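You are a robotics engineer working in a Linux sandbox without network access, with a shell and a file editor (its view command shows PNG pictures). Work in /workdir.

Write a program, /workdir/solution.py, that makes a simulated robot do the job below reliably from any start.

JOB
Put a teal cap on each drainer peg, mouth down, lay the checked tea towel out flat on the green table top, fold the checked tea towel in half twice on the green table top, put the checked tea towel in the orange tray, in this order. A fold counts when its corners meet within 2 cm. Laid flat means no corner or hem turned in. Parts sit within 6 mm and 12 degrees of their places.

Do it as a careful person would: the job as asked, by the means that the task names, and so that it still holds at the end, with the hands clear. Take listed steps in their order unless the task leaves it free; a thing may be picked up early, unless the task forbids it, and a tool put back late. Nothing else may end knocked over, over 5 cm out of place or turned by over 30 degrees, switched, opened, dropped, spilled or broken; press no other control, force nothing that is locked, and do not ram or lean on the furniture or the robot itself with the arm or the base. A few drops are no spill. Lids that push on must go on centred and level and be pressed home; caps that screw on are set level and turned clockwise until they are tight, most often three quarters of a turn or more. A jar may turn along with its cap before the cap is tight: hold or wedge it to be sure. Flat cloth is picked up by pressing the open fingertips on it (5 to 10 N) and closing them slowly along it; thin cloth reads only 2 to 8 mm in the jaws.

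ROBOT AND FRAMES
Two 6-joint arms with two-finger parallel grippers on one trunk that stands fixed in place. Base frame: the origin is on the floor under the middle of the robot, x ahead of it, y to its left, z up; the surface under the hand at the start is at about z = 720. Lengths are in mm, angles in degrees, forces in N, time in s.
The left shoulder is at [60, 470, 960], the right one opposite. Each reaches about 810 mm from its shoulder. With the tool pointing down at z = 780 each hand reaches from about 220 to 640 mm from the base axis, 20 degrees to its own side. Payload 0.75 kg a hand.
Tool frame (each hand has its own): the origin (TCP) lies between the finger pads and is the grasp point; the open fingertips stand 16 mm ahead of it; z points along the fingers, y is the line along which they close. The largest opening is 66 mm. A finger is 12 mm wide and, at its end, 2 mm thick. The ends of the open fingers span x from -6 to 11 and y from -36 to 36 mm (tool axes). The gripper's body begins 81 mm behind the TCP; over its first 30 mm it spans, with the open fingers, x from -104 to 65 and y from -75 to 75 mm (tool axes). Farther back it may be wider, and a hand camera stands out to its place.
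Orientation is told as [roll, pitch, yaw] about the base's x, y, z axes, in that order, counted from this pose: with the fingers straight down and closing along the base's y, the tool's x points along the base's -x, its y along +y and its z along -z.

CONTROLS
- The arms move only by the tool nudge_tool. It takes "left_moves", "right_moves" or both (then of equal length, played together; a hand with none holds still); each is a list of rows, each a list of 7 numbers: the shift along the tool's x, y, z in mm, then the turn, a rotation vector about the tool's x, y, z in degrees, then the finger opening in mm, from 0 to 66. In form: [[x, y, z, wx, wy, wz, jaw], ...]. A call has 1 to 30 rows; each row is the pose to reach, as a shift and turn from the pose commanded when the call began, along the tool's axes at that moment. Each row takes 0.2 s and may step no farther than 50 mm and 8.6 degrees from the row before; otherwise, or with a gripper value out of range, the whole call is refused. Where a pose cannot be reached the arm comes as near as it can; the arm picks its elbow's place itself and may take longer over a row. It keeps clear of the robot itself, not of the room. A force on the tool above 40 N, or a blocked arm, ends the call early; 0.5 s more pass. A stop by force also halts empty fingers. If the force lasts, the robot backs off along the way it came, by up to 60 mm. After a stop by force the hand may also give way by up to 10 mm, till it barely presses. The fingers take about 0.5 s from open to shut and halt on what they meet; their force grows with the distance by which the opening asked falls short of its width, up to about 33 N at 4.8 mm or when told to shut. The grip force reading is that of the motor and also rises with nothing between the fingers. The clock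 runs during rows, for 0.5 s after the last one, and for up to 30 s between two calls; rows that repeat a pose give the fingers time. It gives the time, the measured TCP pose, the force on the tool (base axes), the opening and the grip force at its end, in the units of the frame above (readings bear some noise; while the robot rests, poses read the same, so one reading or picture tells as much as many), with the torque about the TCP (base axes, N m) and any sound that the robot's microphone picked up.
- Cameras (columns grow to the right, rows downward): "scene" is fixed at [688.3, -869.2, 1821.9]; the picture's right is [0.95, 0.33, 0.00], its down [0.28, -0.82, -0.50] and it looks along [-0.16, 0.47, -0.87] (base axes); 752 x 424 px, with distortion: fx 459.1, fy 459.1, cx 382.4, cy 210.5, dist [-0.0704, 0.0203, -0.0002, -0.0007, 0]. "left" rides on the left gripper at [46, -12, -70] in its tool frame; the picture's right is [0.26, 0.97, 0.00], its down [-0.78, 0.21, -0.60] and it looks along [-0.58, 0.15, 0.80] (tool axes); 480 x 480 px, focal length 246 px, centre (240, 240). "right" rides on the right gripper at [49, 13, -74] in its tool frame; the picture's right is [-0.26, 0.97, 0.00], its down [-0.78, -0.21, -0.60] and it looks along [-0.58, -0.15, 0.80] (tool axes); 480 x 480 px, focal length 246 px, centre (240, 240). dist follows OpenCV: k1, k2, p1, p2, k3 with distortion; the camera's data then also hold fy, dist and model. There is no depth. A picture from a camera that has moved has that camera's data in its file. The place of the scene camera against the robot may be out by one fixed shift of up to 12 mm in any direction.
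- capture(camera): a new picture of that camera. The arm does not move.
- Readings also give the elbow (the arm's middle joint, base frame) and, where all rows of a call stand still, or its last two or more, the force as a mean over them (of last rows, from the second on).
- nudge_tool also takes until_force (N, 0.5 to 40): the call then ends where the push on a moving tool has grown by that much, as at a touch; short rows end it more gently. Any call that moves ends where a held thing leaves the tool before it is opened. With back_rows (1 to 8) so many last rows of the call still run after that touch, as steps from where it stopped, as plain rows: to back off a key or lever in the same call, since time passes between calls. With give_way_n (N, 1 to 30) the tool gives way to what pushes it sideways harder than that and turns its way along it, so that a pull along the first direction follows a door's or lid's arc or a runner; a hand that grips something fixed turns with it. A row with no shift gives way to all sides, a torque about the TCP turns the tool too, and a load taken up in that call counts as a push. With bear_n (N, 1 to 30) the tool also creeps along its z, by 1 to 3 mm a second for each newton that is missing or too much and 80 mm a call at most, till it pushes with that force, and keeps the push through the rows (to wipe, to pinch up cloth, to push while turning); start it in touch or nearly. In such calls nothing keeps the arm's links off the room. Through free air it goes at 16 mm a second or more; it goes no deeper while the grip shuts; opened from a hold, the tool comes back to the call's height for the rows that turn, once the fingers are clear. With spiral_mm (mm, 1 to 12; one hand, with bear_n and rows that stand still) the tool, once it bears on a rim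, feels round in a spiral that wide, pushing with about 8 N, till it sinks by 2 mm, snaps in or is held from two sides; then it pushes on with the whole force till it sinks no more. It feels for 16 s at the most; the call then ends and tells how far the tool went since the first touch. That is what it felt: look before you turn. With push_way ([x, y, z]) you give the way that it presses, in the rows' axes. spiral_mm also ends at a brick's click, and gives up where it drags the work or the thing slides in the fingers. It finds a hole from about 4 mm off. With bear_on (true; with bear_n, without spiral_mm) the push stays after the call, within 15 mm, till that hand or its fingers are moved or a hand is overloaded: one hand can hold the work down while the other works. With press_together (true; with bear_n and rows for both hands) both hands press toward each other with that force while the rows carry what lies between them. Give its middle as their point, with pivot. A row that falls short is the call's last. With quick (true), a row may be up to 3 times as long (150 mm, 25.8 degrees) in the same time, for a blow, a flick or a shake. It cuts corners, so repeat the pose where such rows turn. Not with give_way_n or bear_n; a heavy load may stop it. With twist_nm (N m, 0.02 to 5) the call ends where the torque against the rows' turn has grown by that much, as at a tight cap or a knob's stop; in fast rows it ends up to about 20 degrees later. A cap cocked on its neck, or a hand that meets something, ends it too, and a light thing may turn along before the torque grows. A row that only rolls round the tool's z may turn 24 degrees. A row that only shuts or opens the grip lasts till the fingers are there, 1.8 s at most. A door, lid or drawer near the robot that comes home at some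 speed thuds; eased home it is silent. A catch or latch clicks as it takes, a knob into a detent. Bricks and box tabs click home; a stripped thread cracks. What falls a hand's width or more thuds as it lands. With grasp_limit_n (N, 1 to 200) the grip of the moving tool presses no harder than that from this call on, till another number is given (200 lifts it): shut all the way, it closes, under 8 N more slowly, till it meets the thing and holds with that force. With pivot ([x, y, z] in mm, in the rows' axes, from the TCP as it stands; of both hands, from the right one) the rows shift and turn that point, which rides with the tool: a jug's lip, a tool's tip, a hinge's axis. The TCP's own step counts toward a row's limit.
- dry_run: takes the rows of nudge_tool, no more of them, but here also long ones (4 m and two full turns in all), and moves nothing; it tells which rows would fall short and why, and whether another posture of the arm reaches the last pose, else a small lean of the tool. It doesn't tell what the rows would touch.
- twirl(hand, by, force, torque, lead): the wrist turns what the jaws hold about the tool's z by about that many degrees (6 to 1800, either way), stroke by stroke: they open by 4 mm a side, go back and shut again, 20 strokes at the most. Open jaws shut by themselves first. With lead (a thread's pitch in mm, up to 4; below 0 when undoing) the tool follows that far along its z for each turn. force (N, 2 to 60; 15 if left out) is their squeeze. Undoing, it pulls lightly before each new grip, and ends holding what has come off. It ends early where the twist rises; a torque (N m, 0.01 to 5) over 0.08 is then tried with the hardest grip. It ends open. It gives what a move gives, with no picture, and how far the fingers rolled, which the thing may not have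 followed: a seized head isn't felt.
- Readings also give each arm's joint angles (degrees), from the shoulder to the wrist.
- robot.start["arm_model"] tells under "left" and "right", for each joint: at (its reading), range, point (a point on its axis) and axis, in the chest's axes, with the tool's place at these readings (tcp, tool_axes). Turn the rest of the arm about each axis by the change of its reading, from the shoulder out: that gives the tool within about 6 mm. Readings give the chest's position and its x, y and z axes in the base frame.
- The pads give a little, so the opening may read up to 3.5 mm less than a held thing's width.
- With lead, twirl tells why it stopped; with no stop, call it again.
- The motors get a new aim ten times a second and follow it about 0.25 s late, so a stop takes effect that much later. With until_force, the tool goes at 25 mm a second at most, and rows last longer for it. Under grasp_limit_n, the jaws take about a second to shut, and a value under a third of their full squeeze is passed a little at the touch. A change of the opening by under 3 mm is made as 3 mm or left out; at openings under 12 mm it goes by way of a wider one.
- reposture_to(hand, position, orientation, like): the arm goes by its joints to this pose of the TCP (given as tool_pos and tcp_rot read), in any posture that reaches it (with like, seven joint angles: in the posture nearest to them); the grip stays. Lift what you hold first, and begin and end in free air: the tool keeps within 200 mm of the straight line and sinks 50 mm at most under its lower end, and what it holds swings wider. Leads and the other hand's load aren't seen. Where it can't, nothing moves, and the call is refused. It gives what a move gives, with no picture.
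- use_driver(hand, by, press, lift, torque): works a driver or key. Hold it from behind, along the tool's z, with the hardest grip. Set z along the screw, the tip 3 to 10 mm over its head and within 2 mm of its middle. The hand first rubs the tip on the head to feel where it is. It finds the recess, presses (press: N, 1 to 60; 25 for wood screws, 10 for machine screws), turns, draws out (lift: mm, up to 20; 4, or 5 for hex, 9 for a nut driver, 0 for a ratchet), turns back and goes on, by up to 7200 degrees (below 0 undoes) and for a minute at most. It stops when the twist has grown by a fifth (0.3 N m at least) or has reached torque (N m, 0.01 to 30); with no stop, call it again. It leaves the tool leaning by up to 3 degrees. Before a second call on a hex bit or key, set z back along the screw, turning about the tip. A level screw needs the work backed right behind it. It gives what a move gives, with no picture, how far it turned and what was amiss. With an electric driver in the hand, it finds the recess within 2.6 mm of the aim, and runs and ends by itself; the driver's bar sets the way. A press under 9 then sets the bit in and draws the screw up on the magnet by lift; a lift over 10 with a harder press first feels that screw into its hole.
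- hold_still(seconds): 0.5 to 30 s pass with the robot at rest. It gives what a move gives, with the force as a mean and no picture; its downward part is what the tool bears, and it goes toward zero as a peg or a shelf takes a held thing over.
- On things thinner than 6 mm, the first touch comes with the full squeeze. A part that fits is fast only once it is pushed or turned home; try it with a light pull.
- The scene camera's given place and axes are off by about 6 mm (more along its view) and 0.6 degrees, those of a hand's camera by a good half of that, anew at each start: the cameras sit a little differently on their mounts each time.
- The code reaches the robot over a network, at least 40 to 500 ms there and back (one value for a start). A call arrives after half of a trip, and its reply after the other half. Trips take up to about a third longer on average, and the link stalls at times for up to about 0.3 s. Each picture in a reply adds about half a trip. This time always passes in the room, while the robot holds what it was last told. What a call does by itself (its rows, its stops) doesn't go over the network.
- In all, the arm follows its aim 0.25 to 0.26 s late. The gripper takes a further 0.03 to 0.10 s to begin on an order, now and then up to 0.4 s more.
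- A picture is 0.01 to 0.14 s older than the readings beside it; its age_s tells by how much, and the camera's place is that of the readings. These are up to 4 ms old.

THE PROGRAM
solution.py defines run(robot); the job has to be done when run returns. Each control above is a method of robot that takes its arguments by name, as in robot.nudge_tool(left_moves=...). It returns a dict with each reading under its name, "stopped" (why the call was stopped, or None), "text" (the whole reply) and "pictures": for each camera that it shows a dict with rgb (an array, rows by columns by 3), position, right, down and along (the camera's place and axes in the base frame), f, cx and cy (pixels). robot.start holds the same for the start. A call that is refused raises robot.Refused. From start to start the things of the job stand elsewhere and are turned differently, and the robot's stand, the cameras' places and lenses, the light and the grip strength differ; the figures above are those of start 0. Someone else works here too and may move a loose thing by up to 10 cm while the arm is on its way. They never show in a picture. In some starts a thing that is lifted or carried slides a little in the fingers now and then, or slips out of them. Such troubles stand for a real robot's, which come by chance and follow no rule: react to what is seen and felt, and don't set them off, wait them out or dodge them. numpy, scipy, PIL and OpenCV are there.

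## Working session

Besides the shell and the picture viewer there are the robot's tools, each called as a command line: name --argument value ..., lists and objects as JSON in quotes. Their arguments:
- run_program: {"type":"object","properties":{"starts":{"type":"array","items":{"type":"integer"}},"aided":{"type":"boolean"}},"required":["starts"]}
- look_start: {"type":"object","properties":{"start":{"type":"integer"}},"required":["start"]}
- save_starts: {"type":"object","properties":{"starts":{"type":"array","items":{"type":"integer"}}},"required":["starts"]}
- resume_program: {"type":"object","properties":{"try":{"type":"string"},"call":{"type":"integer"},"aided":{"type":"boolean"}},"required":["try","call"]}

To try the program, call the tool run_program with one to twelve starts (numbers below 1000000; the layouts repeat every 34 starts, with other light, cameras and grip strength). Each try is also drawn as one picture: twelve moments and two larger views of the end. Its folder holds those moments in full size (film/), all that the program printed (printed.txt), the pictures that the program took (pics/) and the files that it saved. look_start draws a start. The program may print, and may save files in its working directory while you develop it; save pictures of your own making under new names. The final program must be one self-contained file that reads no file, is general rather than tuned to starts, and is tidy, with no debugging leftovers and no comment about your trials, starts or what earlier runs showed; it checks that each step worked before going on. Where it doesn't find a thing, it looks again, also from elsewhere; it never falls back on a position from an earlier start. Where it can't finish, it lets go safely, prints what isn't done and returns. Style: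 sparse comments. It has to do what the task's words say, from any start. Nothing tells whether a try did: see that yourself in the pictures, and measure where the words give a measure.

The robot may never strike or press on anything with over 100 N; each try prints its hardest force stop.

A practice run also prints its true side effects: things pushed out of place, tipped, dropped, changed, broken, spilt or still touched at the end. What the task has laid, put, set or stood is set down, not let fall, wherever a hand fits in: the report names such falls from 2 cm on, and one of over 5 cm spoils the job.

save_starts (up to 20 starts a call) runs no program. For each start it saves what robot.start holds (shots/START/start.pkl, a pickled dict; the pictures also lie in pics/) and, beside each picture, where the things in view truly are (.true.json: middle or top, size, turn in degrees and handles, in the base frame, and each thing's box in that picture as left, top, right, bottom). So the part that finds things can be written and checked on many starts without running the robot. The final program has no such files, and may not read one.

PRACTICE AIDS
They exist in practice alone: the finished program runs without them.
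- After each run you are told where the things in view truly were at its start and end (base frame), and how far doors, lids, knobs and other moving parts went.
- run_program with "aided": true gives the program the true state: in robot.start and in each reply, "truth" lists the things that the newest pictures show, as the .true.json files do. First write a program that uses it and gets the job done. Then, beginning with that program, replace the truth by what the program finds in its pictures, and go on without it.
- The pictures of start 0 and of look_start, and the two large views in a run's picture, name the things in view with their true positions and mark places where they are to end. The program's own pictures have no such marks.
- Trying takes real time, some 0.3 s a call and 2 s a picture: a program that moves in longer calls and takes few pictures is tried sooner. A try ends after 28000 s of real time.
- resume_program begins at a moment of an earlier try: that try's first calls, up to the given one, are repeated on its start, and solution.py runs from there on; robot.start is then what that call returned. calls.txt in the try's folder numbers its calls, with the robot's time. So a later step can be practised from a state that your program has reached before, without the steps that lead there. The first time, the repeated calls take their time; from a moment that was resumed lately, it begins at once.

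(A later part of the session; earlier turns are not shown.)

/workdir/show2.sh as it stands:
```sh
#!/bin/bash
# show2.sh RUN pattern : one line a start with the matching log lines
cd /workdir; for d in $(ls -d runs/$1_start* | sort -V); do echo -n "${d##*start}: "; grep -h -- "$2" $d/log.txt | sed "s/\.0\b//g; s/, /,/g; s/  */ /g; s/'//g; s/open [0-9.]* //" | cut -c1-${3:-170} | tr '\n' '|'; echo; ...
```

run_program --starts '[12,14,16,18,21,23,25,28,29,30,32,33]' --aided true

```text
start 12: the program ran to its end; ended at 474 s after 284 calls; force stops 0; side effects: none; picture: runs/042_start12/film.png
truly, at the start (base frame, mm): teal bottle cap middle [335.0, -518.0, 734.0], turned -90.0 degrees; teal bottle cap middle [325.0, -459.0, 734.0], turned -40.0 degrees; teal bottle cap middle [335.0, -400.0, 734.0], turned 10.0 degrees; teal bottle cap middle [325.0, -341.0, 734.0], turned 60.0 degrees; teal bottle cap middle [335.0, -282.0, 734.0], turned 110.0 degrees; checked tea towel middle [426.0, 154.0, 718.0], its own corners [[233.0, 44.0, 637.0], [609.0, -48.0, 722.0], [684.0, 260.0, 721.0], [233.0, 351.0, 712.0]], 97% lying open; green table top top [548.0, -200.0, 720.0], turned -90.0 degrees; orange tray top [613.0, -400.0, 724.0], turned 0.0 degrees; draining board middle [378.0, -400.0, 724.0], turned 0.0 degrees; cap drainer middle [420.0, -400.0, 746.0], turned 0.0 degrees; orange tray middle [613.0, -400.0, 735.0], turned 0.0 degrees; folded yellow t-shirt middle [471.0, -688.0, 751.0], turned -89.0 degrees; folded yellow t-shirt middle [469.0, -685.0, 730.0], turned -91.0 degrees
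truly, at the end (base frame, mm): teal bottle cap middle [420.0, -501.0, 759.0], turned -89.0 degrees; teal bottle cap middle [420.0, -451.0, 759.0], turned -39.0 degrees; teal bottle cap middle [418.0, -399.0, 759.0], turned 10.0 degrees; teal bottle cap middle [419.0, -351.0, 759.0], turned 60.0 degrees; teal bottle cap middle [420.0, -299.0, 759.0], turned 109.0 degrees; checked tea towel middle [616.0, -406.0, 728.0], its own corners [[545.0, -285.0, 726.0], [542.0, -301.0, 728.0], [539.0, -296.0, 730.0], [545.0, -298.0, 725.0]], 27% lying open; green table top top [548.0, -200.0, 720.0], turned -90.0 degrees; orange tray top [613.0, -400.0, 724.0], turned 0.0 degrees; draining board middle [378.0, -400.0, 724.0], turned 0.0 degrees; cap drainer middle [420.0, -400.0, 746.0], turned 0.0 degrees; orange tray middle [613.0, -400.0, 735.0], turned 0.0 degrees; folded yellow t-shirt middle [471.0, -688.0, 751.0], turned -89.0 degrees; folded yellow t-shirt middle [469.0, -685.0, 730.0], turned -91.0 degrees

start 14: the program ran to its end; ended at 421 s after 283 calls; force stops 0; side effects: none; picture: runs/042_start14/film.png
truly, at the start (base frame, mm): teal bottle cap middle [335.0, -518.0, 734.0], turned -90.0 degrees; teal bottle cap middle [325.0, -459.0, 734.0], turned -40.0 degrees; teal bottle cap middle [335.0, -400.0, 734.0], turned 10.0 degrees; teal bottle cap middle [325.0, -341.0, 734.0], turned 60.0 degrees; teal bottle cap middle [335.0, -282.0, 734.0], turned 110.0 degrees; checked tea towel middle [478.0, 176.0, 721.0], its own corners [[266.0, -20.0, 721.0], [723.0, 53.0, 722.0], [684.0, 367.0, 721.0], [228.0, 293.0, 715.0]], 100% lying open; green table top top [548.0, -200.0, 720.0], turned -90.0 degrees; orange tray top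 [613.0, -400.0, 724.0], turned 0.0 degrees; cap drainer middle [420.0, -400.0, 746.0], turned 0.0 degrees; draining board middle [378.0, -400.0, 724.0], turned 0.0 degrees; orange tray middle [613.0, -400.0, 735.0], turned 0.0 degrees; folded yellow t-shirt middle [471.0, -688.0, 751.0], turned -89.0 degrees; folded yellow t-shirt middle [469.0, -685.0, 730.0], turned -91.0 degrees
truly, at the end (base frame, mm): teal bottle cap middle [420.0, -498.0, 759.0], turned -95.0 degrees; teal bottle cap middle [420.0, -450.0, 759.0], turned -41.0 degrees; teal bottle cap middle [419.0, -399.0, 759.0], turned 10.0 degrees; teal bottle cap middle [418.0, -351.0, 759.0], turned 61.0 degrees; teal bottle cap middle [420.0, -300.0, 759.0], turned 110.0 degrees; checked tea towel middle [602.0, -403.0, 728.0], its own corners [[527.0, -287.0, 726.0], [522.0, -300.0, 728.0], [520.0, -298.0, 730.0], [526.0, -298.0, 725.0]], 26% lying open; green table top top [548.0, -200.0, 720.0], turned -90.0 degrees; orange tray top [613.0, -402.0, 724.0], turned 0.0 degrees; draining board middle [378.0, -400.0, 724.0], turned 0.0 degrees; cap drainer middle [420.0, -400.0, 746.0], turned 0.0 degrees; orange tray middle [613.0, -402.0, 735.0], turned 0.0 degrees; folded yellow t-shirt middle [471.0, -688.0, 751.0], turned -89.0 degrees; folded yellow t-shirt middle [469.0, -685.0, 730.0], turned -91.0 degrees

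start 16: the program ran to its end; ended at 475 s after 280 calls; force stops 0; side effects: none; picture: runs/042_start16/film.png
truly, at the start (base frame, mm): teal bottle cap middle [335.0, -518.0, 734.0], turned -90.0 degrees; teal bottle cap middle [325.0, -459.0, 734.0], turned -40.0 degrees; teal bottle cap middle [335.0, -400.0, 734.0], turned 10.0 degrees; teal bottle cap middle [325.0, -341.0, 734.0], turned 60.0 degrees; teal bottle cap middle [335.0, -282.0, 734.0], turned 110.0 degrees; checked tea towel middle [445.0, 167.0, 719.0], its own corners [[227.0, 90.0, 647.0], [604.0, -55.0, 722.0], [715.0, 241.0, 721.0], [275.0, 386.0, 721.0]], 100% lying open; green table top top [548.0, -200.0, 720.0], turned -90.0 degrees; orange tray top [613.0, -400.0, 724.0], turned 0.0 degrees; cap drainer middle [420.0, -400.0, 746.0], turned 0.0 degrees; draining board middle [378.0, -400.0, 724.0], turned 0.0 degrees; orange tray middle [613.0, -400.0, 735.0], turned 0.0 degrees; folded yellow t-shirt middle [471.0, -688.0, 751.0], turned -89.0 degrees; folded yellow t-shirt middle [469.0, -685.0, 730.0], turned -91.0 degrees
truly, at the end (base frame, mm): teal bottle cap middle [421.0, -500.0, 759.0], turned -69.0 degrees; teal bottle cap middle [420.0, -450.0, 759.0], turned -40.0 degrees; teal bottle cap middle [421.0, -400.0, 759.0], turned 10.0 degrees; teal bottle cap middle [421.0, -349.0, 759.0], turned 61.0 degrees; checked tea towel middle [611.0, -411.0, 728.0], its own corners [[537.0, -293.0, 726.0], [540.0, -303.0, 728.0], [534.0, -303.0, 730.0], [537.0, -305.0, 725.0]], 26% lying open; orange tray top [613.0, -400.0, 724.0], turned 0.0 degrees; draining board middle [378.0, -400.0, 724.0], turned 0.0 degrees; cap drainer middle [420.0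, -400.0, 746.0], turned 0.0 degrees; orange tray middle [613.0, -400.0, 735.0], turned 0.0 degrees; folded yellow t-shirt middle [471.0, -688.0, 751.0], turned -89.0 degrees; door lever middle [189.0, 722.0, 1021.0], turned to -0.0 degrees (shut 0.0, open 40.0); folded yellow t-shirt middle [469.0, -685.0, 730.0], turned -91.0 degrees
truly, parts that move: door lever turns from 0 (shut) to 40 (open) degrees: -0 at the start, -0 to -0 on the way, -0 at the end

start 18: the program ran to its end; ended at 388 s after 273 calls; force stops 0; side effects: none; picture: runs/042_start18/film.png
truly, at the start (base frame, mm): teal bottle cap middle [335.0, -518.0, 734.0], turned -90.0 degrees; teal bottle cap middle [325.0, -459.0, 734.0], turned -40.0 degrees; teal bottle cap middle [335.0, -400.0, 734.0], turned 10.0 degrees; teal bottle cap middle [325.0, -341.0, 734.0], turned 60.0 degrees; teal bottle cap middle [335.0, -282.0, 734.0], turned 110.0 degrees; checked tea towel middle [450.0, 125.0, 720.0], its own corners [[223.0, -17.0, 681.0], [660.0, -51.0, 722.0], [694.0, 263.0, 721.0], [234.0, 296.0, 717.0]], 100% lying open; green table top top [548.0, -200.0, 720.0], turned -90.0 degrees; orange tray top [613.0, -400.0, 724.0], turned 0.0 degrees; cap drainer middle [420.0, -400.0, 746.0], turned 0.0 degrees; draining board middle [378.0, -400.0, 724.0], turned 0.0 degrees; orange tray middle [613.0, -400.0, 735.0], turned 0.0 degrees; folded yellow t-shirt middle [471.0, -688.0, 751.0], turned -89.0 degrees; folded yellow t-shirt middle [469.0, -685.0, 730.0], turned -91.0 degrees
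truly, at the end (base frame, mm): teal bottle cap middle [421.0, -499.0, 759.0], turned -90.0 degrees; teal bottle cap middle [421.0, -449.0, 759.0], turned -39.0 degrees; teal bottle cap middle [420.0, -400.0, 759.0], turned 10.0 degrees; teal bottle cap middle [420.0, -349.0, 759.0], turned 60.0 degrees; teal bottle cap middle [420.0, -298.0, 759.0], turned 110.0 degrees; checked tea towel middle [611.0, -410.0, 728.0], its own corners [[541.0, -291.0, 727.0], [540.0, -301.0, 728.0], [534.0, -301.0, 729.0], [542.0, -300.0, 725.0]], 27% lying open; green table top top [548.0, -200.0, 720.0], turned -90.0 degrees; orange tray top [613.0, -400.0, 724.0], turned 0.0 degrees; draining board middle [378.0, -400.0, 724.0], turned 0.0 degrees; cap drainer middle [420.0, -400.0, 746.0], turned 0.0 degrees; orange tray middle [613.0, -400.0, 735.0], turned 0.0 degrees; folded yellow t-shirt middle [471.0, -688.0, 751.0], turned -89.0 degrees; folded yellow t-shirt middle [469.0, -685.0, 730.0], turned -91.0 degrees

start 21: the program ran to its end; ended at 426 s after 291 calls; force stops 0; side effects: none; picture: runs/042_start21/film.png
truly, at the start (base frame, mm): teal bottle cap middle [285.0, -468.0, 734.0], turned -90.0 degrees; teal bottle cap middle [275.0, -409.0, 734.0], turned -40.0 degrees; teal bottle cap middle [285.0, -350.0, 734.0], turned 10.0 degrees; teal bottle cap middle [275.0, -291.0, 734.0], turned 60.0 degrees; teal bottle cap middle [285.0, -232.0, 734.0], turned 110.0 degrees; checked tea towel middle [434.0, 226.0, 721.0], its own corners [[205.0, 49.0, 721.0], [667.0, 82.0, 722.0], [656.0, 398.0, 721.0], [195.0, 364.0, 721.0]], 100% lying open; green table top top [498.0, -150.0, 720.0], turned -90.0 degrees; orange tray top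 [563.0, -350.0, 724.0], turned 0.0 degrees; cap drainer middle [370.0, -350.0, 746.0], turned 0.0 degrees; draining board middle [328.0, -350.0, 724.0], turned 0.0 degrees; folded yellow t-shirt middle [421.0, -638.0, 751.0], turned -89.0 degrees; orange tray middle [563.0, -350.0, 735.0], turned 0.0 degrees; folded yellow t-shirt middle [419.0, -635.0, 730.0], turned -91.0 degrees
truly, at the end (base frame, mm): teal bottle cap middle [371.0, -449.0, 759.0], turned -90.0 degrees; teal bottle cap middle [371.0, -399.0, 759.0], turned -39.0 degrees; teal bottle cap middle [371.0, -350.0, 759.0], turned 11.0 degrees; teal bottle cap middle [369.0, -300.0, 759.0], turned 60.0 degrees; teal bottle cap middle [371.0, -251.0, 759.0], turned 110.0 degrees; checked tea towel middle [561.0, -372.0, 728.0], its own corners [[484.0, -257.0, 725.0], [488.0, -264.0, 727.0], [481.0, -263.0, 729.0], [484.0, -272.0, 725.0]], 26% lying open; green table top top [498.0, -150.0, 720.0], turned -90.0 degrees; orange tray top [563.0, -350.0, 724.0], turned 0.0 degrees; cap drainer middle [370.0, -350.0, 746.0], turned 0.0 degrees; draining board middle [328.0, -350.0, 724.0], turned 0.0 degrees; folded yellow t-shirt middle [421.0, -638.0, 751.0], turned -89.0 degrees; folded yellow t-shirt middle [419.0, -635.0, 730.0], turned -91.0 degrees; orange tray middle [563.0, -350.0, 735.0], turned 0.0 degrees

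start 23: the program ran to its end; ended at 426 s after 300 calls; force stops 0; side effects: none; picture: runs/042_start23/film.png
truly, at the start (base frame, mm): teal bottle cap middle [285.0, -468.0, 734.0], turned -90.0 degrees; teal bottle cap middle [275.0, -409.0, 734.0], turned -40.0 degrees; teal bottle cap middle [285.0, -350.0, 734.0], turned 10.0 degrees; teal bottle cap middle [275.0, -291.0, 734.0], turned 60.0 degrees; teal bottle cap middle [285.0, -232.0, 734.0], turned 110.0 degrees; checked tea towel middle [405.0, 234.0, 720.0], its own corners [[173.0, 144.0, 662.0], [575.0, 19.0, 722.0], [672.0, 321.0, 721.0], [226.0, 445.0, 721.0]], 100% lying open; green table top top [498.0, -150.0, 720.0], turned -90.0 degrees; orange tray top [563.0, -350.0, 724.0], turned 0.0 degrees; cap drainer middle [370.0, -350.0, 746.0], turned 0.0 degrees; draining board middle [328.0, -350.0, 724.0], turned 0.0 degrees; folded yellow t-shirt middle [421.0, -638.0, 751.0], turned -89.0 degrees; folded yellow t-shirt middle [419.0, -635.0, 730.0], turned -91.0 degrees; orange tray middle [563.0, -350.0, 735.0], turned 0.0 degrees
truly, at the end (base frame, mm): teal bottle cap middle [370.0, -451.0, 759.0], turned -90.0 degrees; teal bottle cap middle [369.0, -401.0, 759.0], turned -40.0 degrees; teal bottle cap middle [371.0, -349.0, 759.0], turned 11.0 degrees; teal bottle cap middle [371.0, -300.0, 759.0], turned 60.0 degrees; teal bottle cap middle [369.0, -250.0, 759.0], turned 109.0 degrees; checked tea towel middle [562.0, -360.0, 728.0], its own corners [[483.0, -244.0, 727.0], [484.0, -261.0, 728.0], [479.0, -254.0, 729.0], [484.0, -253.0, 725.0]], 26% lying open; green table top top [498.0, -150.0, 720.0], turned -90.0 degrees; orange tray top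 [563.0, -350.0, 724.0], turned 0.0 degrees; cap drainer middle [370.0, -350.0, 746.0], turned 0.0 degrees; draining board middle [328.0, -350.0, 724.0], turned 0.0 degrees; folded yellow t-shirt middle [421.0, -638.0, 751.0], turned -89.0 degrees; folded yellow t-shirt middle [419.0, -635.0, 730.0], turned -91.0 degrees; orange tray middle [563.0, -350.0, 735.0], turned 0.0 degrees

start 25: the program ran to its end; ended at 457 s after 290 calls; force stops 0; side effects: none; picture: runs/042_start25/film.png
truly, at the start (base frame, mm): teal bottle cap middle [285.0, -468.0, 734.0], turned -90.0 degrees; teal bottle cap middle [275.0, -409.0, 734.0], turned -40.0 degrees; teal bottle cap middle [285.0, -350.0, 734.0], turned 10.0 degrees; teal bottle cap middle [275.0, -291.0, 734.0], turned 60.0 degrees; teal bottle cap middle [285.0, -232.0, 734.0], turned 110.0 degrees; checked tea towel middle [390.0, 204.0, 719.0], its own corners [[178.0, 77.0, 660.0], [587.0, 15.0, 722.0], [641.0, 327.0, 721.0], [184.0, 388.0, 715.0]], 100% lying open; green table top top [498.0, -150.0, 720.0], turned -90.0 degrees; orange tray top [563.0, -350.0, 724.0], turned 0.0 degrees; cap drainer middle [370.0, -350.0, 746.0], turned 0.0 degrees; draining board middle [328.0, -350.0, 724.0], turned 0.0 degrees; folded yellow t-shirt middle [421.0, -638.0, 751.0], turned -89.0 degrees; orange tray middle [563.0, -350.0, 735.0], turned 0.0 degrees; folded yellow t-shirt middle [419.0, -635.0, 730.0], turned -91.0 degrees
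truly, at the end (base frame, mm): teal bottle cap middle [368.0, -450.0, 759.0], turned -90.0 degrees; teal bottle cap middle [370.0, -399.0, 759.0], turned -41.0 degrees; teal bottle cap middle [369.0, -349.0, 759.0], turned 10.0 degrees; teal bottle cap middle [370.0, -299.0, 759.0], turned 61.0 degrees; teal bottle cap middle [368.0, -251.0, 759.0], turned 111.0 degrees; checked tea towel middle [563.0, -361.0, 728.0], its own corners [[483.0, -248.0, 726.0], [483.0, -257.0, 728.0], [477.0, -257.0, 730.0], [484.0, -258.0, 725.0]], 26% lying open; green table top top [498.0, -150.0, 720.0], turned -90.0 degrees; orange tray top [563.0, -350.0, 724.0], turned 0.0 degrees; cap drainer middle [370.0, -350.0, 746.0], turned 0.0 degrees; draining board middle [328.0, -350.0, 724.0], turned 0.0 degrees; folded yellow t-shirt middle [421.0, -638.0, 751.0], turned -89.0 degrees; folded yellow t-shirt middle [419.0, -635.0, 730.0], turned -91.0 degrees; orange tray middle [563.0, -350.0, 735.0], turned 0.0 degrees

start 28: the program ran to its end; ended at 527 s after 276 calls; force stops 0; side effects: none; picture: runs/042_start28/film.png
truly, at the start (base frame, mm): teal bottle cap middle [335.0, -518.0, 734.0], turned -90.0 degrees; teal bottle cap middle [325.0, -459.0, 734.0], turned -40.0 degrees; teal bottle cap middle [335.0, -400.0, 734.0], turned 10.0 degrees; teal bottle cap middle [325.0, -341.0, 734.0], turned 60.0 degrees; teal bottle cap middle [335.0, -282.0, 734.0], turned 110.0 degrees; checked tea towel middle [485.0, 167.0, 721.0], its own corners [[268.0, -24.0, 721.0], [727.0, 38.0, 722.0], [696.0, 353.0, 721.0], [237.0, 291.0, 720.0]], 100% lying open; green table top top [548.0, -200.0, 720.0], turned -90.0 degrees; orange tray top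 [613.0, -400.0, 724.0], turned 0.0 degrees; cap drainer middle [420.0, -400.0, 746.0], turned 0.0 degrees; draining board middle [378.0, -400.0, 724.0], turned 0.0 degrees; folded yellow t-shirt middle [471.0, -688.0, 751.0], turned -89.0 degrees; folded yellow t-shirt middle [469.0, -685.0, 730.0], turned -91.0 degrees; orange tray middle [613.0, -400.0, 735.0], turned 0.0 degrees
truly, at the end (base frame, mm): teal bottle cap middle [423.0, -500.0, 759.0], turned -89.0 degrees; teal bottle cap middle [421.0, -449.0, 759.0], turned -40.0 degrees; teal bottle cap middle [420.0, -399.0, 759.0], turned 10.0 degrees; teal bottle cap middle [418.0, -349.0, 759.0], turned 60.0 degrees; teal bottle cap middle [418.0, -298.0, 759.0], turned 111.0 degrees; checked tea towel middle [614.0, -416.0, 729.0], its own corners [[541.0, -294.0, 727.0], [543.0, -311.0, 728.0], [537.0, -309.0, 730.0], [541.0, -304.0, 725.0]], 26% lying open; green table top top [548.0, -200.0, 720.0], turned -90.0 degrees; orange tray top [613.0, -400.0, 724.0], turned 0.0 degrees; draining board middle [378.0, -400.0, 724.0], turned 0.0 degrees; cap drainer middle [420.0, -400.0, 746.0], turned 0.0 degrees; orange tray middle [613.0, -400.0, 735.0], turned 0.0 degrees; folded yellow t-shirt middle [471.0, -688.0, 751.0], turned -89.0 degrees; folded yellow t-shirt middle [469.0, -685.0, 730.0], turned -91.0 degrees

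start 29: the program ran to its end; ended at 478 s after 289 calls; force stops 0; side effects: none; picture: runs/042_start29/film.png
truly, at the start (base frame, mm): teal bottle cap middle [335.0, -518.0, 734.0], turned -90.0 degrees; teal bottle cap middle [325.0, -459.0, 734.0], turned -40.0 degrees; teal bottle cap middle [335.0, -400.0, 734.0], turned 10.0 degrees; teal bottle cap middle [325.0, -341.0, 734.0], turned 60.0 degrees; teal bottle cap middle [335.0, -282.0, 734.0], turned 110.0 degrees; checked tea towel middle [456.0, 208.0, 720.0], its own corners [[224.0, 43.0, 705.0], [681.0, 52.0, 722.0], [687.0, 368.0, 721.0], [226.0, 359.0, 712.0]], 100% lying open; green table top top [548.0, -200.0, 720.0], turned -90.0 degrees; orange tray top [613.0, -400.0, 724.0], turned 0.0 degrees; cap drainer middle [420.0, -400.0, 746.0], turned 0.0 degrees; draining board middle [378.0, -400.0, 724.0], turned 0.0 degrees; orange tray middle [613.0, -400.0, 735.0], turned 0.0 degrees
truly, at the end (base frame, mm): teal bottle cap middle [422.0, -500.0, 759.0], turned -90.0 degrees; teal bottle cap middle [421.0, -450.0, 759.0], turned -39.0 degrees; teal bottle cap middle [422.0, -400.0, 759.0], turned 9.0 degrees; teal bottle cap middle [421.0, -350.0, 759.0], turned 60.0 degrees; teal bottle cap middle [419.0, -300.0, 759.0], turned 110.0 degrees; checked tea towel middle [611.0, -400.0, 728.0], its own corners [[532.0, -284.0, 726.0], [538.0, -295.0, 728.0], [534.0, -292.0, 730.0], [531.0, -295.0, 725.0]], 26% lying open; green table top top [548.0, -200.0, 720.0], turned -90.0 degrees; orange tray top [613.0, -400.0, 724.0], turned 0.0 degrees; draining board middle [378.0, -400.0, 724.0], turned 0.0 degrees; cap drainer middle [420.0, -400.0, 746.0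], turned 0.0 degrees; orange tray middle [613.0, -400.0, 735.0], turned 0.0 degrees; folded yellow t-shirt middle [471.0, -688.0, 751.0], turned -89.0 degrees; folded yellow t-shirt middle [469.0, -685.0, 730.0], turned -91.0 degrees

start 30: the program ran to its end; ended at 243 s after 157 calls; force stops 0; side effects: none; picture: runs/042_start30/film.png
truly, at the start (base frame, mm): teal bottle cap middle [335.0, -518.0, 734.0], turned -90.0 degrees; teal bottle cap middle [325.0, -459.0, 734.0], turned -40.0 degrees; teal bottle cap middle [335.0, -400.0, 734.0], turned 10.0 degrees; teal bottle cap middle [325.0, -341.0, 734.0], turned 60.0 degrees; teal bottle cap middle [335.0, -282.0, 734.0], turned 110.0 degrees; checked tea towel middle [460.0, 200.0, 720.0], its own corners [[220.0, 91.0, 676.0], [645.0, -2.0, 722.0], [720.0, 305.0, 721.0], [267.0, 398.0, 721.0]], 100% lying open; green table top top [548.0, -200.0, 720.0], turned -90.0 degrees; orange tray top [613.0, -400.0, 724.0], turned 0.0 degrees; cap drainer middle [420.0, -400.0, 746.0], turned 0.0 degrees; draining board middle [378.0, -400.0, 724.0], turned 0.0 degrees; orange tray middle [613.0, -400.0, 735.0], turned 0.0 degrees; folded yellow t-shirt middle [471.0, -688.0, 751.0], turned -89.0 degrees; folded yellow t-shirt middle [469.0, -685.0, 730.0], turned -91.0 degrees
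truly, at the end (base frame, mm): teal bottle cap middle [419.0, -500.0, 759.0], turned -90.0 degrees; teal bottle cap middle [420.0, -451.0, 759.0], turned -39.0 degrees; teal bottle cap middle [420.0, -401.0, 759.0], turned 10.0 degrees; teal bottle cap middle [419.0, -350.0, 759.0], turned 61.0 degrees; teal bottle cap middle [366.0, -281.0, 734.0], turned 73.0 degrees; checked tea towel middle [460.0, 200.0, 720.0], its own corners [[220.0, 91.0, 676.0], [645.0, -2.0, 722.0], [720.0, 305.0, 721.0], [267.0, 398.0, 721.0]], 100% lying open; green table top top [548.0, -200.0, 720.0], turned -90.0 degrees; orange tray top [613.0, -400.0, 724.0], turned 0.0 degrees; orange tray middle [613.0, -400.0, 735.0], turned 0.0 degrees; cap drainer middle [418.0, -400.0, 746.0], turned 1.0 degrees; draining board middle [378.0, -400.0, 724.0], turned 0.0 degrees; folded yellow t-shirt middle [471.0, -688.0, 751.0], turned -89.0 degrees; folded yellow t-shirt middle [469.0, -685.0, 730.0], turned -91.0 degrees

start 32: the program ran to its end; ended at 416 s after 278 calls; force stops 0; side effects: none; picture: runs/042_start32/film.png
truly, at the start (base frame, mm): teal bottle cap middle [335.0, -518.0, 734.0], turned -90.0 degrees; teal bottle cap middle [325.0, -459.0, 734.0], turned -40.0 degrees; teal bottle cap middle [335.0, -400.0, 734.0], turned 10.0 degrees; teal bottle cap middle [325.0, -341.0, 734.0], turned 60.0 degrees; teal bottle cap middle [335.0, -282.0, 734.0], turned 110.0 degrees; checked tea towel middle [463.0, 194.0, 721.0], its own corners [[230.0, 24.0, 715.0], [691.0, 43.0, 722.0], [690.0, 359.0, 721.0], [229.0, 340.0, 715.0]], 100% lying open; green table top top [548.0, -200.0, 720.0], turned -90.0 degrees; orange tray top [613.0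, -400.0, 724.0], turned 0.0 degrees; cap drainer middle [420.0, -400.0, 746.0], turned 0.0 degrees; draining board middle [378.0, -400.0, 724.0], turned 0.0 degrees; folded yellow t-shirt middle [471.0, -688.0, 751.0], turned -89.0 degrees; folded yellow t-shirt middle [469.0, -685.0, 730.0], turned -91.0 degrees; orange tray middle [613.0, -400.0, 735.0], turned 0.0 degrees
truly, at the end (base frame, mm): teal bottle cap middle [420.0, -500.0, 759.0], turned -90.0 degrees; teal bottle cap middle [419.0, -451.0, 759.0], turned -40.0 degrees; teal bottle cap middle [419.0, -399.0, 759.0], turned 11.0 degrees; teal bottle cap middle [419.0, -350.0, 759.0], turned 60.0 degrees; teal bottle cap middle [417.0, -301.0, 759.0], turned 109.0 degrees; checked tea towel middle [614.0, -422.0, 728.0], its own corners [[534.0, -309.0, 726.0], [536.0, -319.0, 728.0], [528.0, -318.0, 729.0], [534.0, -322.0, 725.0]], 26% lying open; green table top top [548.0, -200.0, 720.0], turned -90.0 degrees; orange tray top [613.0, -400.0, 724.0], turned 0.0 degrees; draining board middle [378.0, -400.0, 724.0], turned 0.0 degrees; cap drainer middle [420.0, -400.0, 746.0], turned 0.0 degrees; orange tray middle [613.0, -400.0, 735.0], turned 0.0 degrees; folded yellow t-shirt middle [471.0, -688.0, 751.0], turned -89.0 degrees; folded yellow t-shirt middle [469.0, -685.0, 730.0], turned -91.0 degrees

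start 33: the program ran to its end; ended at 410 s after 295 calls; force stops 0; side effects: none; picture: runs/042_start33/film.png
truly, at the start (base frame, mm): teal bottle cap middle [335.0, -518.0, 734.0], turned -90.0 degrees; teal bottle cap middle [325.0, -459.0, 734.0], turned -40.0 degrees; teal bottle cap middle [335.0, -400.0, 734.0], turned 10.0 degrees; teal bottle cap middle [325.0, -341.0, 734.0], turned 60.0 degrees; teal bottle cap middle [335.0, -282.0, 734.0], turned 110.0 degrees; checked tea towel middle [462.0, 138.0, 720.0], its own corners [[219.0, 21.0, 683.0], [654.0, -58.0, 722.0], [719.0, 252.0, 721.0], [262.0, 330.0, 721.0]], 100% lying open; green table top top [548.0, -200.0, 720.0], turned -90.0 degrees; orange tray top [613.0, -400.0, 724.0], turned 0.0 degrees; cap drainer middle [420.0, -400.0, 746.0], turned 0.0 degrees; draining board middle [378.0, -400.0, 724.0], turned 0.0 degrees; folded yellow t-shirt middle [471.0, -688.0, 751.0], turned -89.0 degrees; folded yellow t-shirt middle [469.0, -685.0, 730.0], turned -91.0 degrees; orange tray middle [613.0, -400.0, 735.0], turned 0.0 degrees
truly, at the end (base frame, mm): teal bottle cap middle [419.0, -501.0, 759.0], turned -89.0 degrees; teal bottle cap middle [418.0, -451.0, 759.0], turned -39.0 degrees; teal bottle cap middle [420.0, -400.0, 759.0], turned 11.0 degrees; teal bottle cap middle [417.0, -351.0, 759.0], turned 61.0 degrees; teal bottle cap middle [414.0, -301.0, 759.0], turned 110.0 degrees; checked tea towel middle [616.0, -410.0, 729.0], its own corners [[539.0, -291.0, 727.0], [546.0, -309.0, 728.0], [542.0, -300.0, 730.0], [537.0, -304.0, 725.0]], 27% lying open; orange tray top [613.0, -400.0, 724.0], turned 0.0 degrees; draining board middle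 [378.0, -400.0, 724.0], turned 0.0 degrees; cap drainer middle [418.0, -400.0, 746.0], turned 1.0 degrees; orange tray middle [613.0, -400.0, 735.0], turned 0.0 degrees; folded yellow t-shirt middle [471.0, -688.0, 751.0], turned -89.0 degrees; folded yellow t-shirt middle [469.0, -685.0, 730.0], turned -91.0 degrees
```

```bash
cd /workdir; ./show2.sh 042 "FOUND\|raised\|clamped\|lifted" 110; echo; ./show2.sh 042 "high g\|low was\| down \| open \[\|laid" 75;  echo; ./show2.sh 042 "PACKET\|taken\| rim \| in \[\| end \[\[\|END" 75; cat runs/042_start30/log.txt | cut -c1-260; head -20 runs/042_start33/log.txt | cut -c1-260
```

```text
12: FOUND {} theta -21 corner [1,1] bend [5,-150] [[0,0,1],[14,2,3]]| raised [[-3,-1,1],[10,1,3]] 65.8| clamped [[8,0,23],[21,-2,30]] 2.7| lifted [[4,-3,59],[18,-5,65]] flap 20.7 [22,4,-24] 231|
14: FOUND {skim: -1} theta -21 corner [0,2] bend [7,-151] [[0,0,1],[14,2,3]]| raised [[-1,0,1],[12,1,3]] 65.9| clamped [[11,0,26],[25,-1,32]] 2.6| lifted [[6,-3,61],[20,-4,66]] flap 18.2 [19,4,-24] 229|
16: FOUND {over: 18} theta -20 corner [-2,2] bend [3,-156] [[0,0,1],[12,0,3]]| raised [[-1,-1,1],[11,-1,3]] 66.1| clamped [[11,-2,25],[23,-3,31]] 2.4| lifted [[9,-5,60],[22,-5,65]] flap 18.8 [15,2,-23] 224|
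18: FOUND {over: 18,inner: 14,skim: -1,lift: 16} theta -20 corner [1,1] bend [4,-151] [[0,0,1],[12,1,3]]| raised [[-2,-1,1],[10,-1,4]] 66| clamped [[16,-3,30],[23,-1,32]] 2.3| lifted [[13,-7,64],[20,-6,66]] flap 15.2 [15,-1,-22] 214|
21: FOUND {over: 6,yaw: -0.35,rim: 85} theta -20 corner [0,2] bend [6,-150] [[0,0,1],[13,2,3]]| raised [[-3,0,1],[10,2,4]] 65.8| clamped [[8,2,23],[20,-1,30]] 2.4| lifted [[6,-1,59],[18,-4,65]] flap 23.6 [21,4,-23] 233|
23: FOUND {over: 12,yaw: -0.35,gu: 0,skim: -1,deep: 24} theta -21 corner [1,2] bend [2,-155] [[0,0,1],[15,0,3]]| raised [[-7,-1,1],[7,-1,3]] 66| clamped [[-1,-1,18],[12,-6,29]] 2.5| lifted [[-2,-5,55],[10,-10,65]] flap 31.7 [30,8,-20] 243|
25: FOUND {over: 24,inner: 10,gu: 0,rim: 85} theta -21 corner [-1,2] bend [-2,-155] [[0,0,1],[13,-1,3]]| raised [[-13,0,1],[0,-1,3]] 65.9| clamped [[7,-1,26],[15,-5,32]] 2.5| lifted [[5,-4,60],[13,-8,66]] flap 22 [22,5,-23] 234|
28: FOUND {pull: 20,short: 6,skim: -1} theta -20 corner [0,0] bend [6,-152] [[0,0,1],[13,2,3]]| raised [[-1,-3,1],[11,-1,3]] 65.9| clamped [[9,-2,24],[23,-3,31]] 2.7| lifted [[7,-6,58],[20,-8,65]] flap 21.6 [21,4,-22] 220|
29: FOUND {pull: 20,short: 0,over: 18,deep: 24} theta -19 corner [1,1] bend [7,-154] [[0,0,1],[14,0,3]]| raised [[-1,-1,1],[13,-1,3]] 65.7| clamped [[10,1,26],[23,-1,32]] 2.7| lifted [[9,0,59],[22,-2,65]] flap 19 [19,4,-24] 229|
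30: 
32: FOUND {gu: 14,inner: 14,pull: 6,skim: -1,rim: 85} theta -22 corner [-1,2] bend [4,-148] [[0,0,1],[13,2,3]]| raised [[-3,0,2],[11,0,5]] 66| clamped [[10,1,27],[25,-2,30]] 2.3| lifted [[8,-2,61],[22,-5,65]] flap 22.2 [19,3,-23] 219|
33: FOUND {over: 18,inner: 3,pull: 16,skim: -1,lift: 24} theta -21 corner [-3,1] bend [5,-157] [[0,0,1],[13,0,3]]| raised [[-1,-1,1],[12,-2,4]] 65.7| clamped [[10,-1,24],[22,-4,30]] 3| lifted [[7,-5,58],[19,-8,63]] flap 20.1 [17,3,-25] 240|

12:  high guess [2,1] found [-2,2] end [1,-155]| low was [-2,2] found [0,1] u -18| down [[-1,-15,31],[-20,-11,31],[-12,-2,1]] tip [-24,-31] swing 0| open [[-10,-13,34],[-25,-9,33],[-12,-1,1]]| laid [[-5,-4,5],[-17,2,4],[-13,-2,1]]|
14:  high guess [-4,3] found [-1,2] end [-3,-156]| low was [-1,2] found [-2,2] u -19| down [[-1,-14,31],[-25,-12,35],[-12,-1,1]] tip [-25,-30] swing 2| open [[-9,-17,39],[-32,-13,35],[-12,-1,1]]| laid [[1,-5,3],[-14,3,4],[-12,-1,1]]|
16:  high guess [-3,12] found [-6,-4] end [-6,-154]| low was [-6,-4] found [-6,3] u -18| down [[-2,-21,31],[-21,-14,31],[-13,-2,1]] tip [-28,-32] swing -1| open [[-4,-13,28],[-20,-11,29],[-13,-2,1]]| laid [[-1,-7,8],[-12,-3,4],[-13,-2,1]]|
18:  high guess [0,9] found [-2,-5] end [-6,-156]| low was [-2,-5] found [-3,1] u -20| down [[-5,-17,33],[-18,-13,31],[-12,-2,1]] tip [-22,-31] swing 2| open [[-10,-11,38],[-22,-11,35],[-11,-2,1]]| laid [[-3,-1,5],[-9,0,4],[-12,-2,1]]|
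21:  high guess [5,3] found [-3,-1] end [-1,-149]| low was [-3,-1] found [-3,1] u -17| down [[-2,-14,24],[-21,-14,29],[-14,0,1]] tip [-30,-31] swing -1| open [[3,-12,21],[-16,-11,27],[-14,0,1]]| laid [[5,-9,3],[-9,-5,4],[-14,0,1]]|
23:  high guess [8,-9] found [-3,1] end [-14,-155]| low was [-3,1] found None u -24| down [[-2,-21,30],[-23,-13,29],[-13,-2,1]] tip [-39,-30] swing -2| open [[-11,-7,28],[-26,-11,26],[-13,-3,1]]| laid [[-10,1,4],[-22,-2,4],[-13,-3,1]]|
25:  high guess [4,11] found [-4,-3] end [-13,-152]| low was [-4,-3] found [-3,-1] u -26| down [[-3,-15,33],[-20,-12,32],[-13,-1,1]] tip [-30,-32] swing 6| open [[-5,-13,33],[-18,-13,35],[-13,-1,1]]| laid [[-1,-2,6],[-11,-1,4],[-13,-1,1]]|
28:  high guess [-7,3] found [-3,0] end [-4,-151]| low was [-3,0] found None u -18| down [[-2,-21,31],[-20,-15,31],[-12,-2,1]] tip [-28,-33] swing 0| open [[-3,-20,32],[-22,-16,34],[-12,-2,1]]| laid [[-1,-10,4],[-16,-4,5],[-12,-2,1]]|
29:  high guess [-2,5] found [-3,-5] end [-4,-152]| low was [-3,-5] found None u -17| down [[0,-23,30],[-20,-19,31],[-12,-1,1]] tip [-26,-36] swing -1| open [[-1,-21,30],[-21,-18,32],[-11,0,1]]| laid [[2,-14,4],[-13,-7,4],[-11,0,1]]|
30: 
32:  high guess [-2,7] found [-4,-3] end [-6,-151]| low was [-3,-3] found [-3,0] u -21| down [[-5,-13,25],[-24,-15,30],[-13,-1,1]] tip [-28,-33] swing 2| open [[-1,-14,33],[-16,-14,34],[-13,-1,1]]| laid [[1,-5,5],[-13,-3,4],[-13,-1,1]]|
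33:  high guess [-8,0] found [-5,-8] end [-1,-148]| low was [-6,-7] found [-7,1] u -17| down [[-5,-20,33],[-24,-15,31],[-12,1,1]] tip [-34,-33] swing -2| open [[-8,-15,23],[-25,-14,26],[-12,1,1]]| laid [[-5,-11,5],[-20,-7,4],[-12,1,1]]|

12: PACKET [1,1] 68 [[-5,-1,5],[-17,3,4],[-14,-1,1]]| taken [[-5,-1,5],[-16,3,4],[-14,-1,1]] 3.1 [-125,601]| rim [[-8,2,6],[-17,4,4],[-13,-1,1]] 2.9 [-64,254]| in [[-12,6,10],[-16,3,8],[-13,0,5]] 2.9 [-68,107]| end [[-11,6,10],[-16,3,8],[-13,0,5]] 65.6 [-68,108]|END 474.3 at [543,-295,7] [[2,10,-1],[-1,-6,1],[-4,-1,3],[2,-3,-2]] top 31 |
14: PACKET [0,-1] 71 [[-2,-2,4],[-14,4,4],[-13,0,1]]| taken [[-1,-3,4],[-14,4,4],[-12,-1,1]] 2.2 [-131,600]| rim [[-8,2,5],[-13,4,4],[-12,0,1]] 2.2 [-74,257]| in [[-11,7,10],[-13,4,8],[-11,0,5]] 2.2 [-87,109]| end [[-11,7,10],[-13,5,8],[-11,1,5]] 65.9 [-87,107]|END 421.3 at [524,-296,7] [[3,9,-1],[-2,-4,1],[-4,-2,3],[2,-2,-2]] top 32 m|
16: PACKET [-1,-1] 70 [[-2,-4,5],[-12,-2,4],[-13,0,1]]| taken [[-1,-3,5],[-11,-2,4],[-13,0,1]] 3.1 [-133,595]| rim [[-6,0,5],[-11,-2,4],[-12,-1,1]] 3.1 [-70,247]| in [[-10,3,10],[-10,-3,8],[-12,0,5]] 3.1 [-75,98]| end [[-10,3,10],[-10,-3,8],[-12,0,5]] 66.1 [-75,98]|END 475.1 at [537,-301,7] [[0,8,-1],[3,-2,1],[-3,-2,3],[0,-4,-2]] top 32 ma|
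18: PACKET [-1,-4] 70 [[-2,2,4],[-8,1,4],[-11,-1,1]]| taken [[-2,3,4],[-9,2,4],[-13,0,1]] 4 [-129,604]| rim [[-7,5,5],[-9,1,4],[-12,-1,1]] 3.6 [-64,252]| in [[-10,7,9],[-10,1,8],[-9,-1,5]] 3.6 [-73,103]| end [[-10,7,9],[-10,1,8],[-9,-1,5]] 65.7 [-73,103]|END 387.7 at [539,-298,7] [[2,7,0],[1,-3,1],[-5,-3,2],[3,-2,-2]] top 30 max|
21: PACKET [0,-1] 71 [[4,-6,3],[-9,-4,4],[-14,0,1]]| taken [[1,-4,5],[-8,-4,4],[-14,0,1]] 3.6 [-87,540]| rim [[-2,-1,4],[-9,-4,4],[-14,-1,1]] 3.6 [-75,241]| in [[-5,3,9],[-6,-4,8],[-15,0,5]] 3.6 [-77,86]| end [[-6,3,9],[-7,-4,7],[-15,0,5]] 65.8 [-77,87]|END 426.2 at [484,-264,6] [[0,7,-2],[4,0,0],[-3,1,2],[0,-8,-2]] top 39 max |
23: PACKET [0,0] 68 [[-12,2,4],[-22,-1,4],[-13,-3,1]]| taken [[-11,2,4],[-21,-1,4],[-12,-3,1]] 3.7 [-79,559]| rim [[-10,2,4],[-21,-2,4],[-12,-3,1]] 3.6 [-83,240]| in [[-10,4,9],[-17,-1,8],[-9,-1,5]] 3.6 [-81,99]| end [[-10,4,9],[-17,-1,8],[-9,-1,5]] 65.7 [-81,99]|END 426.2 at [482,-253,7] [[0,9,0],[2,-8,1],[-4,-1,2],[2,0,-2]] top 31 max |
25: PACKET [0,-1] 69 [[-2,2,4],[-10,1,4],[-12,0,1]]| taken [[-2,2,4],[-10,1,4],[-13,-1,1]] 3.6 [-82,550]| rim [[-8,5,6],[-11,0,4],[-13,-1,1]] 3.6 [-86,252]| in [[-9,6,10],[-10,0,8],[-10,-1,5]] 3.6 [-82,94]| end [[-9,6,10],[-9,0,8],[-10,-1,5]] 65.9 [-82,94]|END 457 at [482,-255,7] [[1,7,-1],[1,-2,1],[-5,-2,3],[2,-3,-2]] top 32 max |
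28: PACKET [1,3] 70 [[-3,-6,3],[-16,-2,5],[-13,0,1]]| taken [[-3,-6,3],[-16,-3,5],[-13,0,1]] 11.2 [-132,596]| rim [[-13,2,6],[-17,-2,4],[-12,-1,1]] 10.7 [-63,245]| in [[-14,4,10],[-17,-1,8],[-10,1,5]] 10.7 [-71,96]| end [[-15,4,10],[-17,-2,8],[-10,0,5]] 65.9 [-70,97]|END 527.2 at [540,-304,8] [[0,10,0],[2,-6,0],[-4,-4,2],[0,0,-2]] top 34 max|
29: PACKET [0,0] 70 [[-1,-10,4],[-13,-7,4],[-12,0,1]]| taken [[0,-9,3],[-13,-6,4],[-12,0,1]] 2.3 [-126,606]| rim [[-5,-6,5],[-13,-7,4],[-12,-1,1]] 2.3 [-71,256]| in [[-8,-2,10],[-11,-6,8],[-11,1,5]] 2.3 [-79,108]| end [[-8,-2,10],[-11,-6,8],[-11,1,5]] 65.4 [-79,108]|END 477.7 at [534,-292,7] [[-2,8,-1],[4,-4,1],[0,0,3],[-3,-4,-2]] top 33 ma|
30: 1,in run | try: f(robot) | File "solution.py",line 1584,in run | SPY.append|
32: PACKET [0,-1] 72 [[1,-2,4],[-12,-1,4],[-13,0,1]]| taken [[-2,-2,5],[-13,-1,4],[-13,0,1]] 3.7 [-135,585]| rim [[-5,3,5],[-12,-1,4],[-12,1,1]] 3.5 [-76,246]| in [[-9,6,9],[-10,-2,8],[-13,0,5]] 3.5 [-81,83]| end [[-9,6,9],[-10,-2,8],[-13,0,5]] 66 [-81,83]|END 415.7 at [533,-317,7] [[1,8,-1],[3,-2,1],[-5,-1,2],[1,-5,-2]] top 40 ma|
33: PACKET [0,0] 71 [[-7,-9,5],[-20,-7,4],[-12,1,1]]| taken [[-6,-7,5],[-20,-6,4],[-12,2,1]] 3.3 [-134,590]| rim [[-5,-8,5],[-19,-6,4],[-12,2,1]] 3.3 [-68,243]| in [[-9,-3,10],[-18,-7,8],[-13,2,5]] 3.3 [-70,98]| end [[-9,-3,10],[-18,-7,8],[-13,2,5]] 66 [-70,98]|END 410.1 at [541,-301,8] [[-2,10,0],[5,-8,0],[1,1,2],[-4,-3,-2]] top 35 ma|
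19 locate_tray [63.9, -201.6, -90.9]
49 put [((-1.3), 1), ((-0.9), 0)]
145 put [((-0.2), 1), ((-0.8), 1), ((-1.0), 0), ((-0.2), 2)]
157 take_stock ([4], 0, [[419, -500, 759], [420, -451, 759], [420, -401, 759], [419, -350, 759], [366, -281, 734, 180]])
1, in run | try: f(robot) | File "solution.py", line 1584, in run | SPY.append(Spy(robot)); real_run(SPY[0]); log('END', SPY[0].t, truth_line('towel')) | File "solution.py", line 1460, in run | step() | File "solution.py", line 951, in run | raise Trouble('no 
19 locate_tray [62.3, -201.3, -90.3]
135 put [((-1.2), 0), ((-1.1), 0), ((-0.5), 0)]
137 take_stock ([], 0, [[419, -501, 759], [418, -451, 759], [420, -400, 759], [417, -351, 759], [414, -301, 759]])
142 inspect flat [464, 136] top 4 [314, 317, 444, 464, 552, 552]
156 inspect flat [456, 72] top 3 [313, 315, 456, 456, 562, 546]
160 inspect flat [456, 72] top 3 [313, 315, 456, 456, 562, 546]
   !! 168 nudge_tool ['stopped in row 8 (left hand): the held thing left the tool; the commanded pose is now the measured one']
170 pinch [(2.1, [0, -1, 0, 5]), (2.1, [0, 0, 1, 6])]
179 inspect strip [472, 72, 2] 88 top 16 gaps [-11, 2] [-13, -1] len 461
192 inspect strip [549, 91, 2] 159 top 16 gaps [-11, 2] [-13, 0] len 461
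204 inspect strip [549, 91, 2] 159 top 16 gaps [-11, 2] [-13, 0] len 461
FOUND {'over': 18, 'inner': 3, 'pull': 16, 'skim': -1, 'lift': 24} theta -21 corner [-3, 1] bend [5, -157] [[0, 0, 1], [13, 0, 3]]
  scoop floor -1.5 miss [0.2, 1.7, 0.6] F [-4, -6, 5] [[0, 0, 1], [13, 0, 3]]
  scoop floor -1.5 miss [-1.3, -1.8, -7.8] F [5, 6, -8] [[0, 0, 1], [13, 0, 3]]
  crease [[0, -1, 1], [13, 0, 3]] 2.1
  raised [[-1, -1, 1], [12, -2, 4]] 65.7
  lead [[0, 0, 0], [-1, 0, 0], [-3, -3, -3]] [[4, -3, 17], [15, -9, 28]]
  clamped [[10, -1, 24], [22, -4, 30]] 3.0
  lifted [[7, -5, 58], [19, -8, 63]] flap 20.1 [17, 3, -25] 240
  high guess [-8, 0] found [-5, -8] end [-1, -148]
```

```bash
cd /workdir; python3 dev/pics.py ls 042_start30; python3 dev/pics.py ls 042_start33 | cut -c1-200; cat dev/tr.py; python3 dev/tr.py 042_start30:118-146 | cut -c1-200
```

```text
042_start30 22r 24r 26r 28r 32r 38r 44r 51r 53r 56r 65r 73r 75r 80r 86r 94r 96r 99r 103r 114r 116r 118r 123r 129r 136r 140r 147r 149r 151r 153r 155r 157r
042_start33 22r 24r 27r 33r 42r 44r 51r 57r 65r 67r 69r 74r 84r 86r 90r 96r 106r 108r 111r 116r 123r 128r 137r 138s 140s 141l 142r 144s 145l 146r 154s 155l 156r 158s 159l 160r 162s 163l 164r 177s 178l
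import sys; sys.path.insert(0,'/workdir/dev')
from ld import *
for spec in sys.argv[1:]:
    run, ab = spec.split(':'); a,b=map(int,ab.split('-')); R=load_rec(run); last=None
    for n in range(a,min(b+1,len(R))):
        name,kw,q=R[n]
        if name=='capture':
            t=next((t for t in q.get('truth') or [] if 'towel' in t['name']),None)
            if t and t['own_corners']!=last: last=t['own_corners']; print(n,'   ',np.round(last).astype(int).tolist(),'top',t['top_z'])
        else:
            print(n,q['time_s'],*[(s[0],len(kw[s+'_moves']),np.round(q[s+'_tool_pos']).astype(int).tolist(),q[s+'_width'],q[s+'_ft_force'][2]) for s in ('left','right') if s+'_moves' in kw])
118     [[220, 91, 676], [645, -2, 722], [720, 305, 721], [267, 398, 721]] top 724.0
119 188.8 ('r', 4, [339, -277, 744], 46.1, 3.4)
120 190.1 ('r', 2, [337, -276, 744], 46.1, 0.2)
121 192.5 ('r', 2, [338, -275, 744], 26.6, -0.9)
122 195.2 ('r', 9, [438, -300, 790], 26.6, 1.9)
124 197.3 ('r', 3, [422, -298, 781], 26.6, -5.1)
125 198.7 ('r', 2, [422, -297, 782], 26.6, -1.5)
126 200.0 ('r', 2, [424, -296, 784], 26.6, -0.2)
127 201.9 ('r', 5, [423, -295, 777], 26.6, 3.1)
128 203.2 ('r', 2, [422, -296, 785], 26.6, -4.7)
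130 205.1 ('r', 2, [421, -294, 784], 26.6, -2.9)
131 206.4 ('r', 2, [418, -295, 784], 26.6, -4.2)
132 207.7 ('r', 2, [418, -295, 784], 26.6, -0.2)
133 209.0 ('r', 2, [420, -294, 785], 26.6, 0.3)
134 210.9 ('r', 5, [422, -294, 777], 26.6, 3.0)
135 212.2 ('r', 2, [423, -294, 785], 26.6, -4.1)
137 214.1 ('r', 2, [419, -293, 785], 26.6, -4.5)
138 216.0 ('r', 5, [420, -292, 779], 26.6, 7.0)
139 217.3 ('r', 2, [419, -293, 782], 26.6, -5.3)
141 219.2 ('r', 2, [417, -295, 784], 26.6, -3.5)
142 221.1 ('r', 5, [419, -294, 779], 26.6, 2.4)
143 222.4 ('r', 2, [416, -296, 786], 26.6, -4.9)
144 224.1 ('r', 4, [417, -296, 786], 41.8, -4.7)
145 225.8 ('r', 4, [415, -298, 829], 41.8, -6.1)
146 227.7 ('r', 5, [430, -361, 920], 65.9, -0.7)
```

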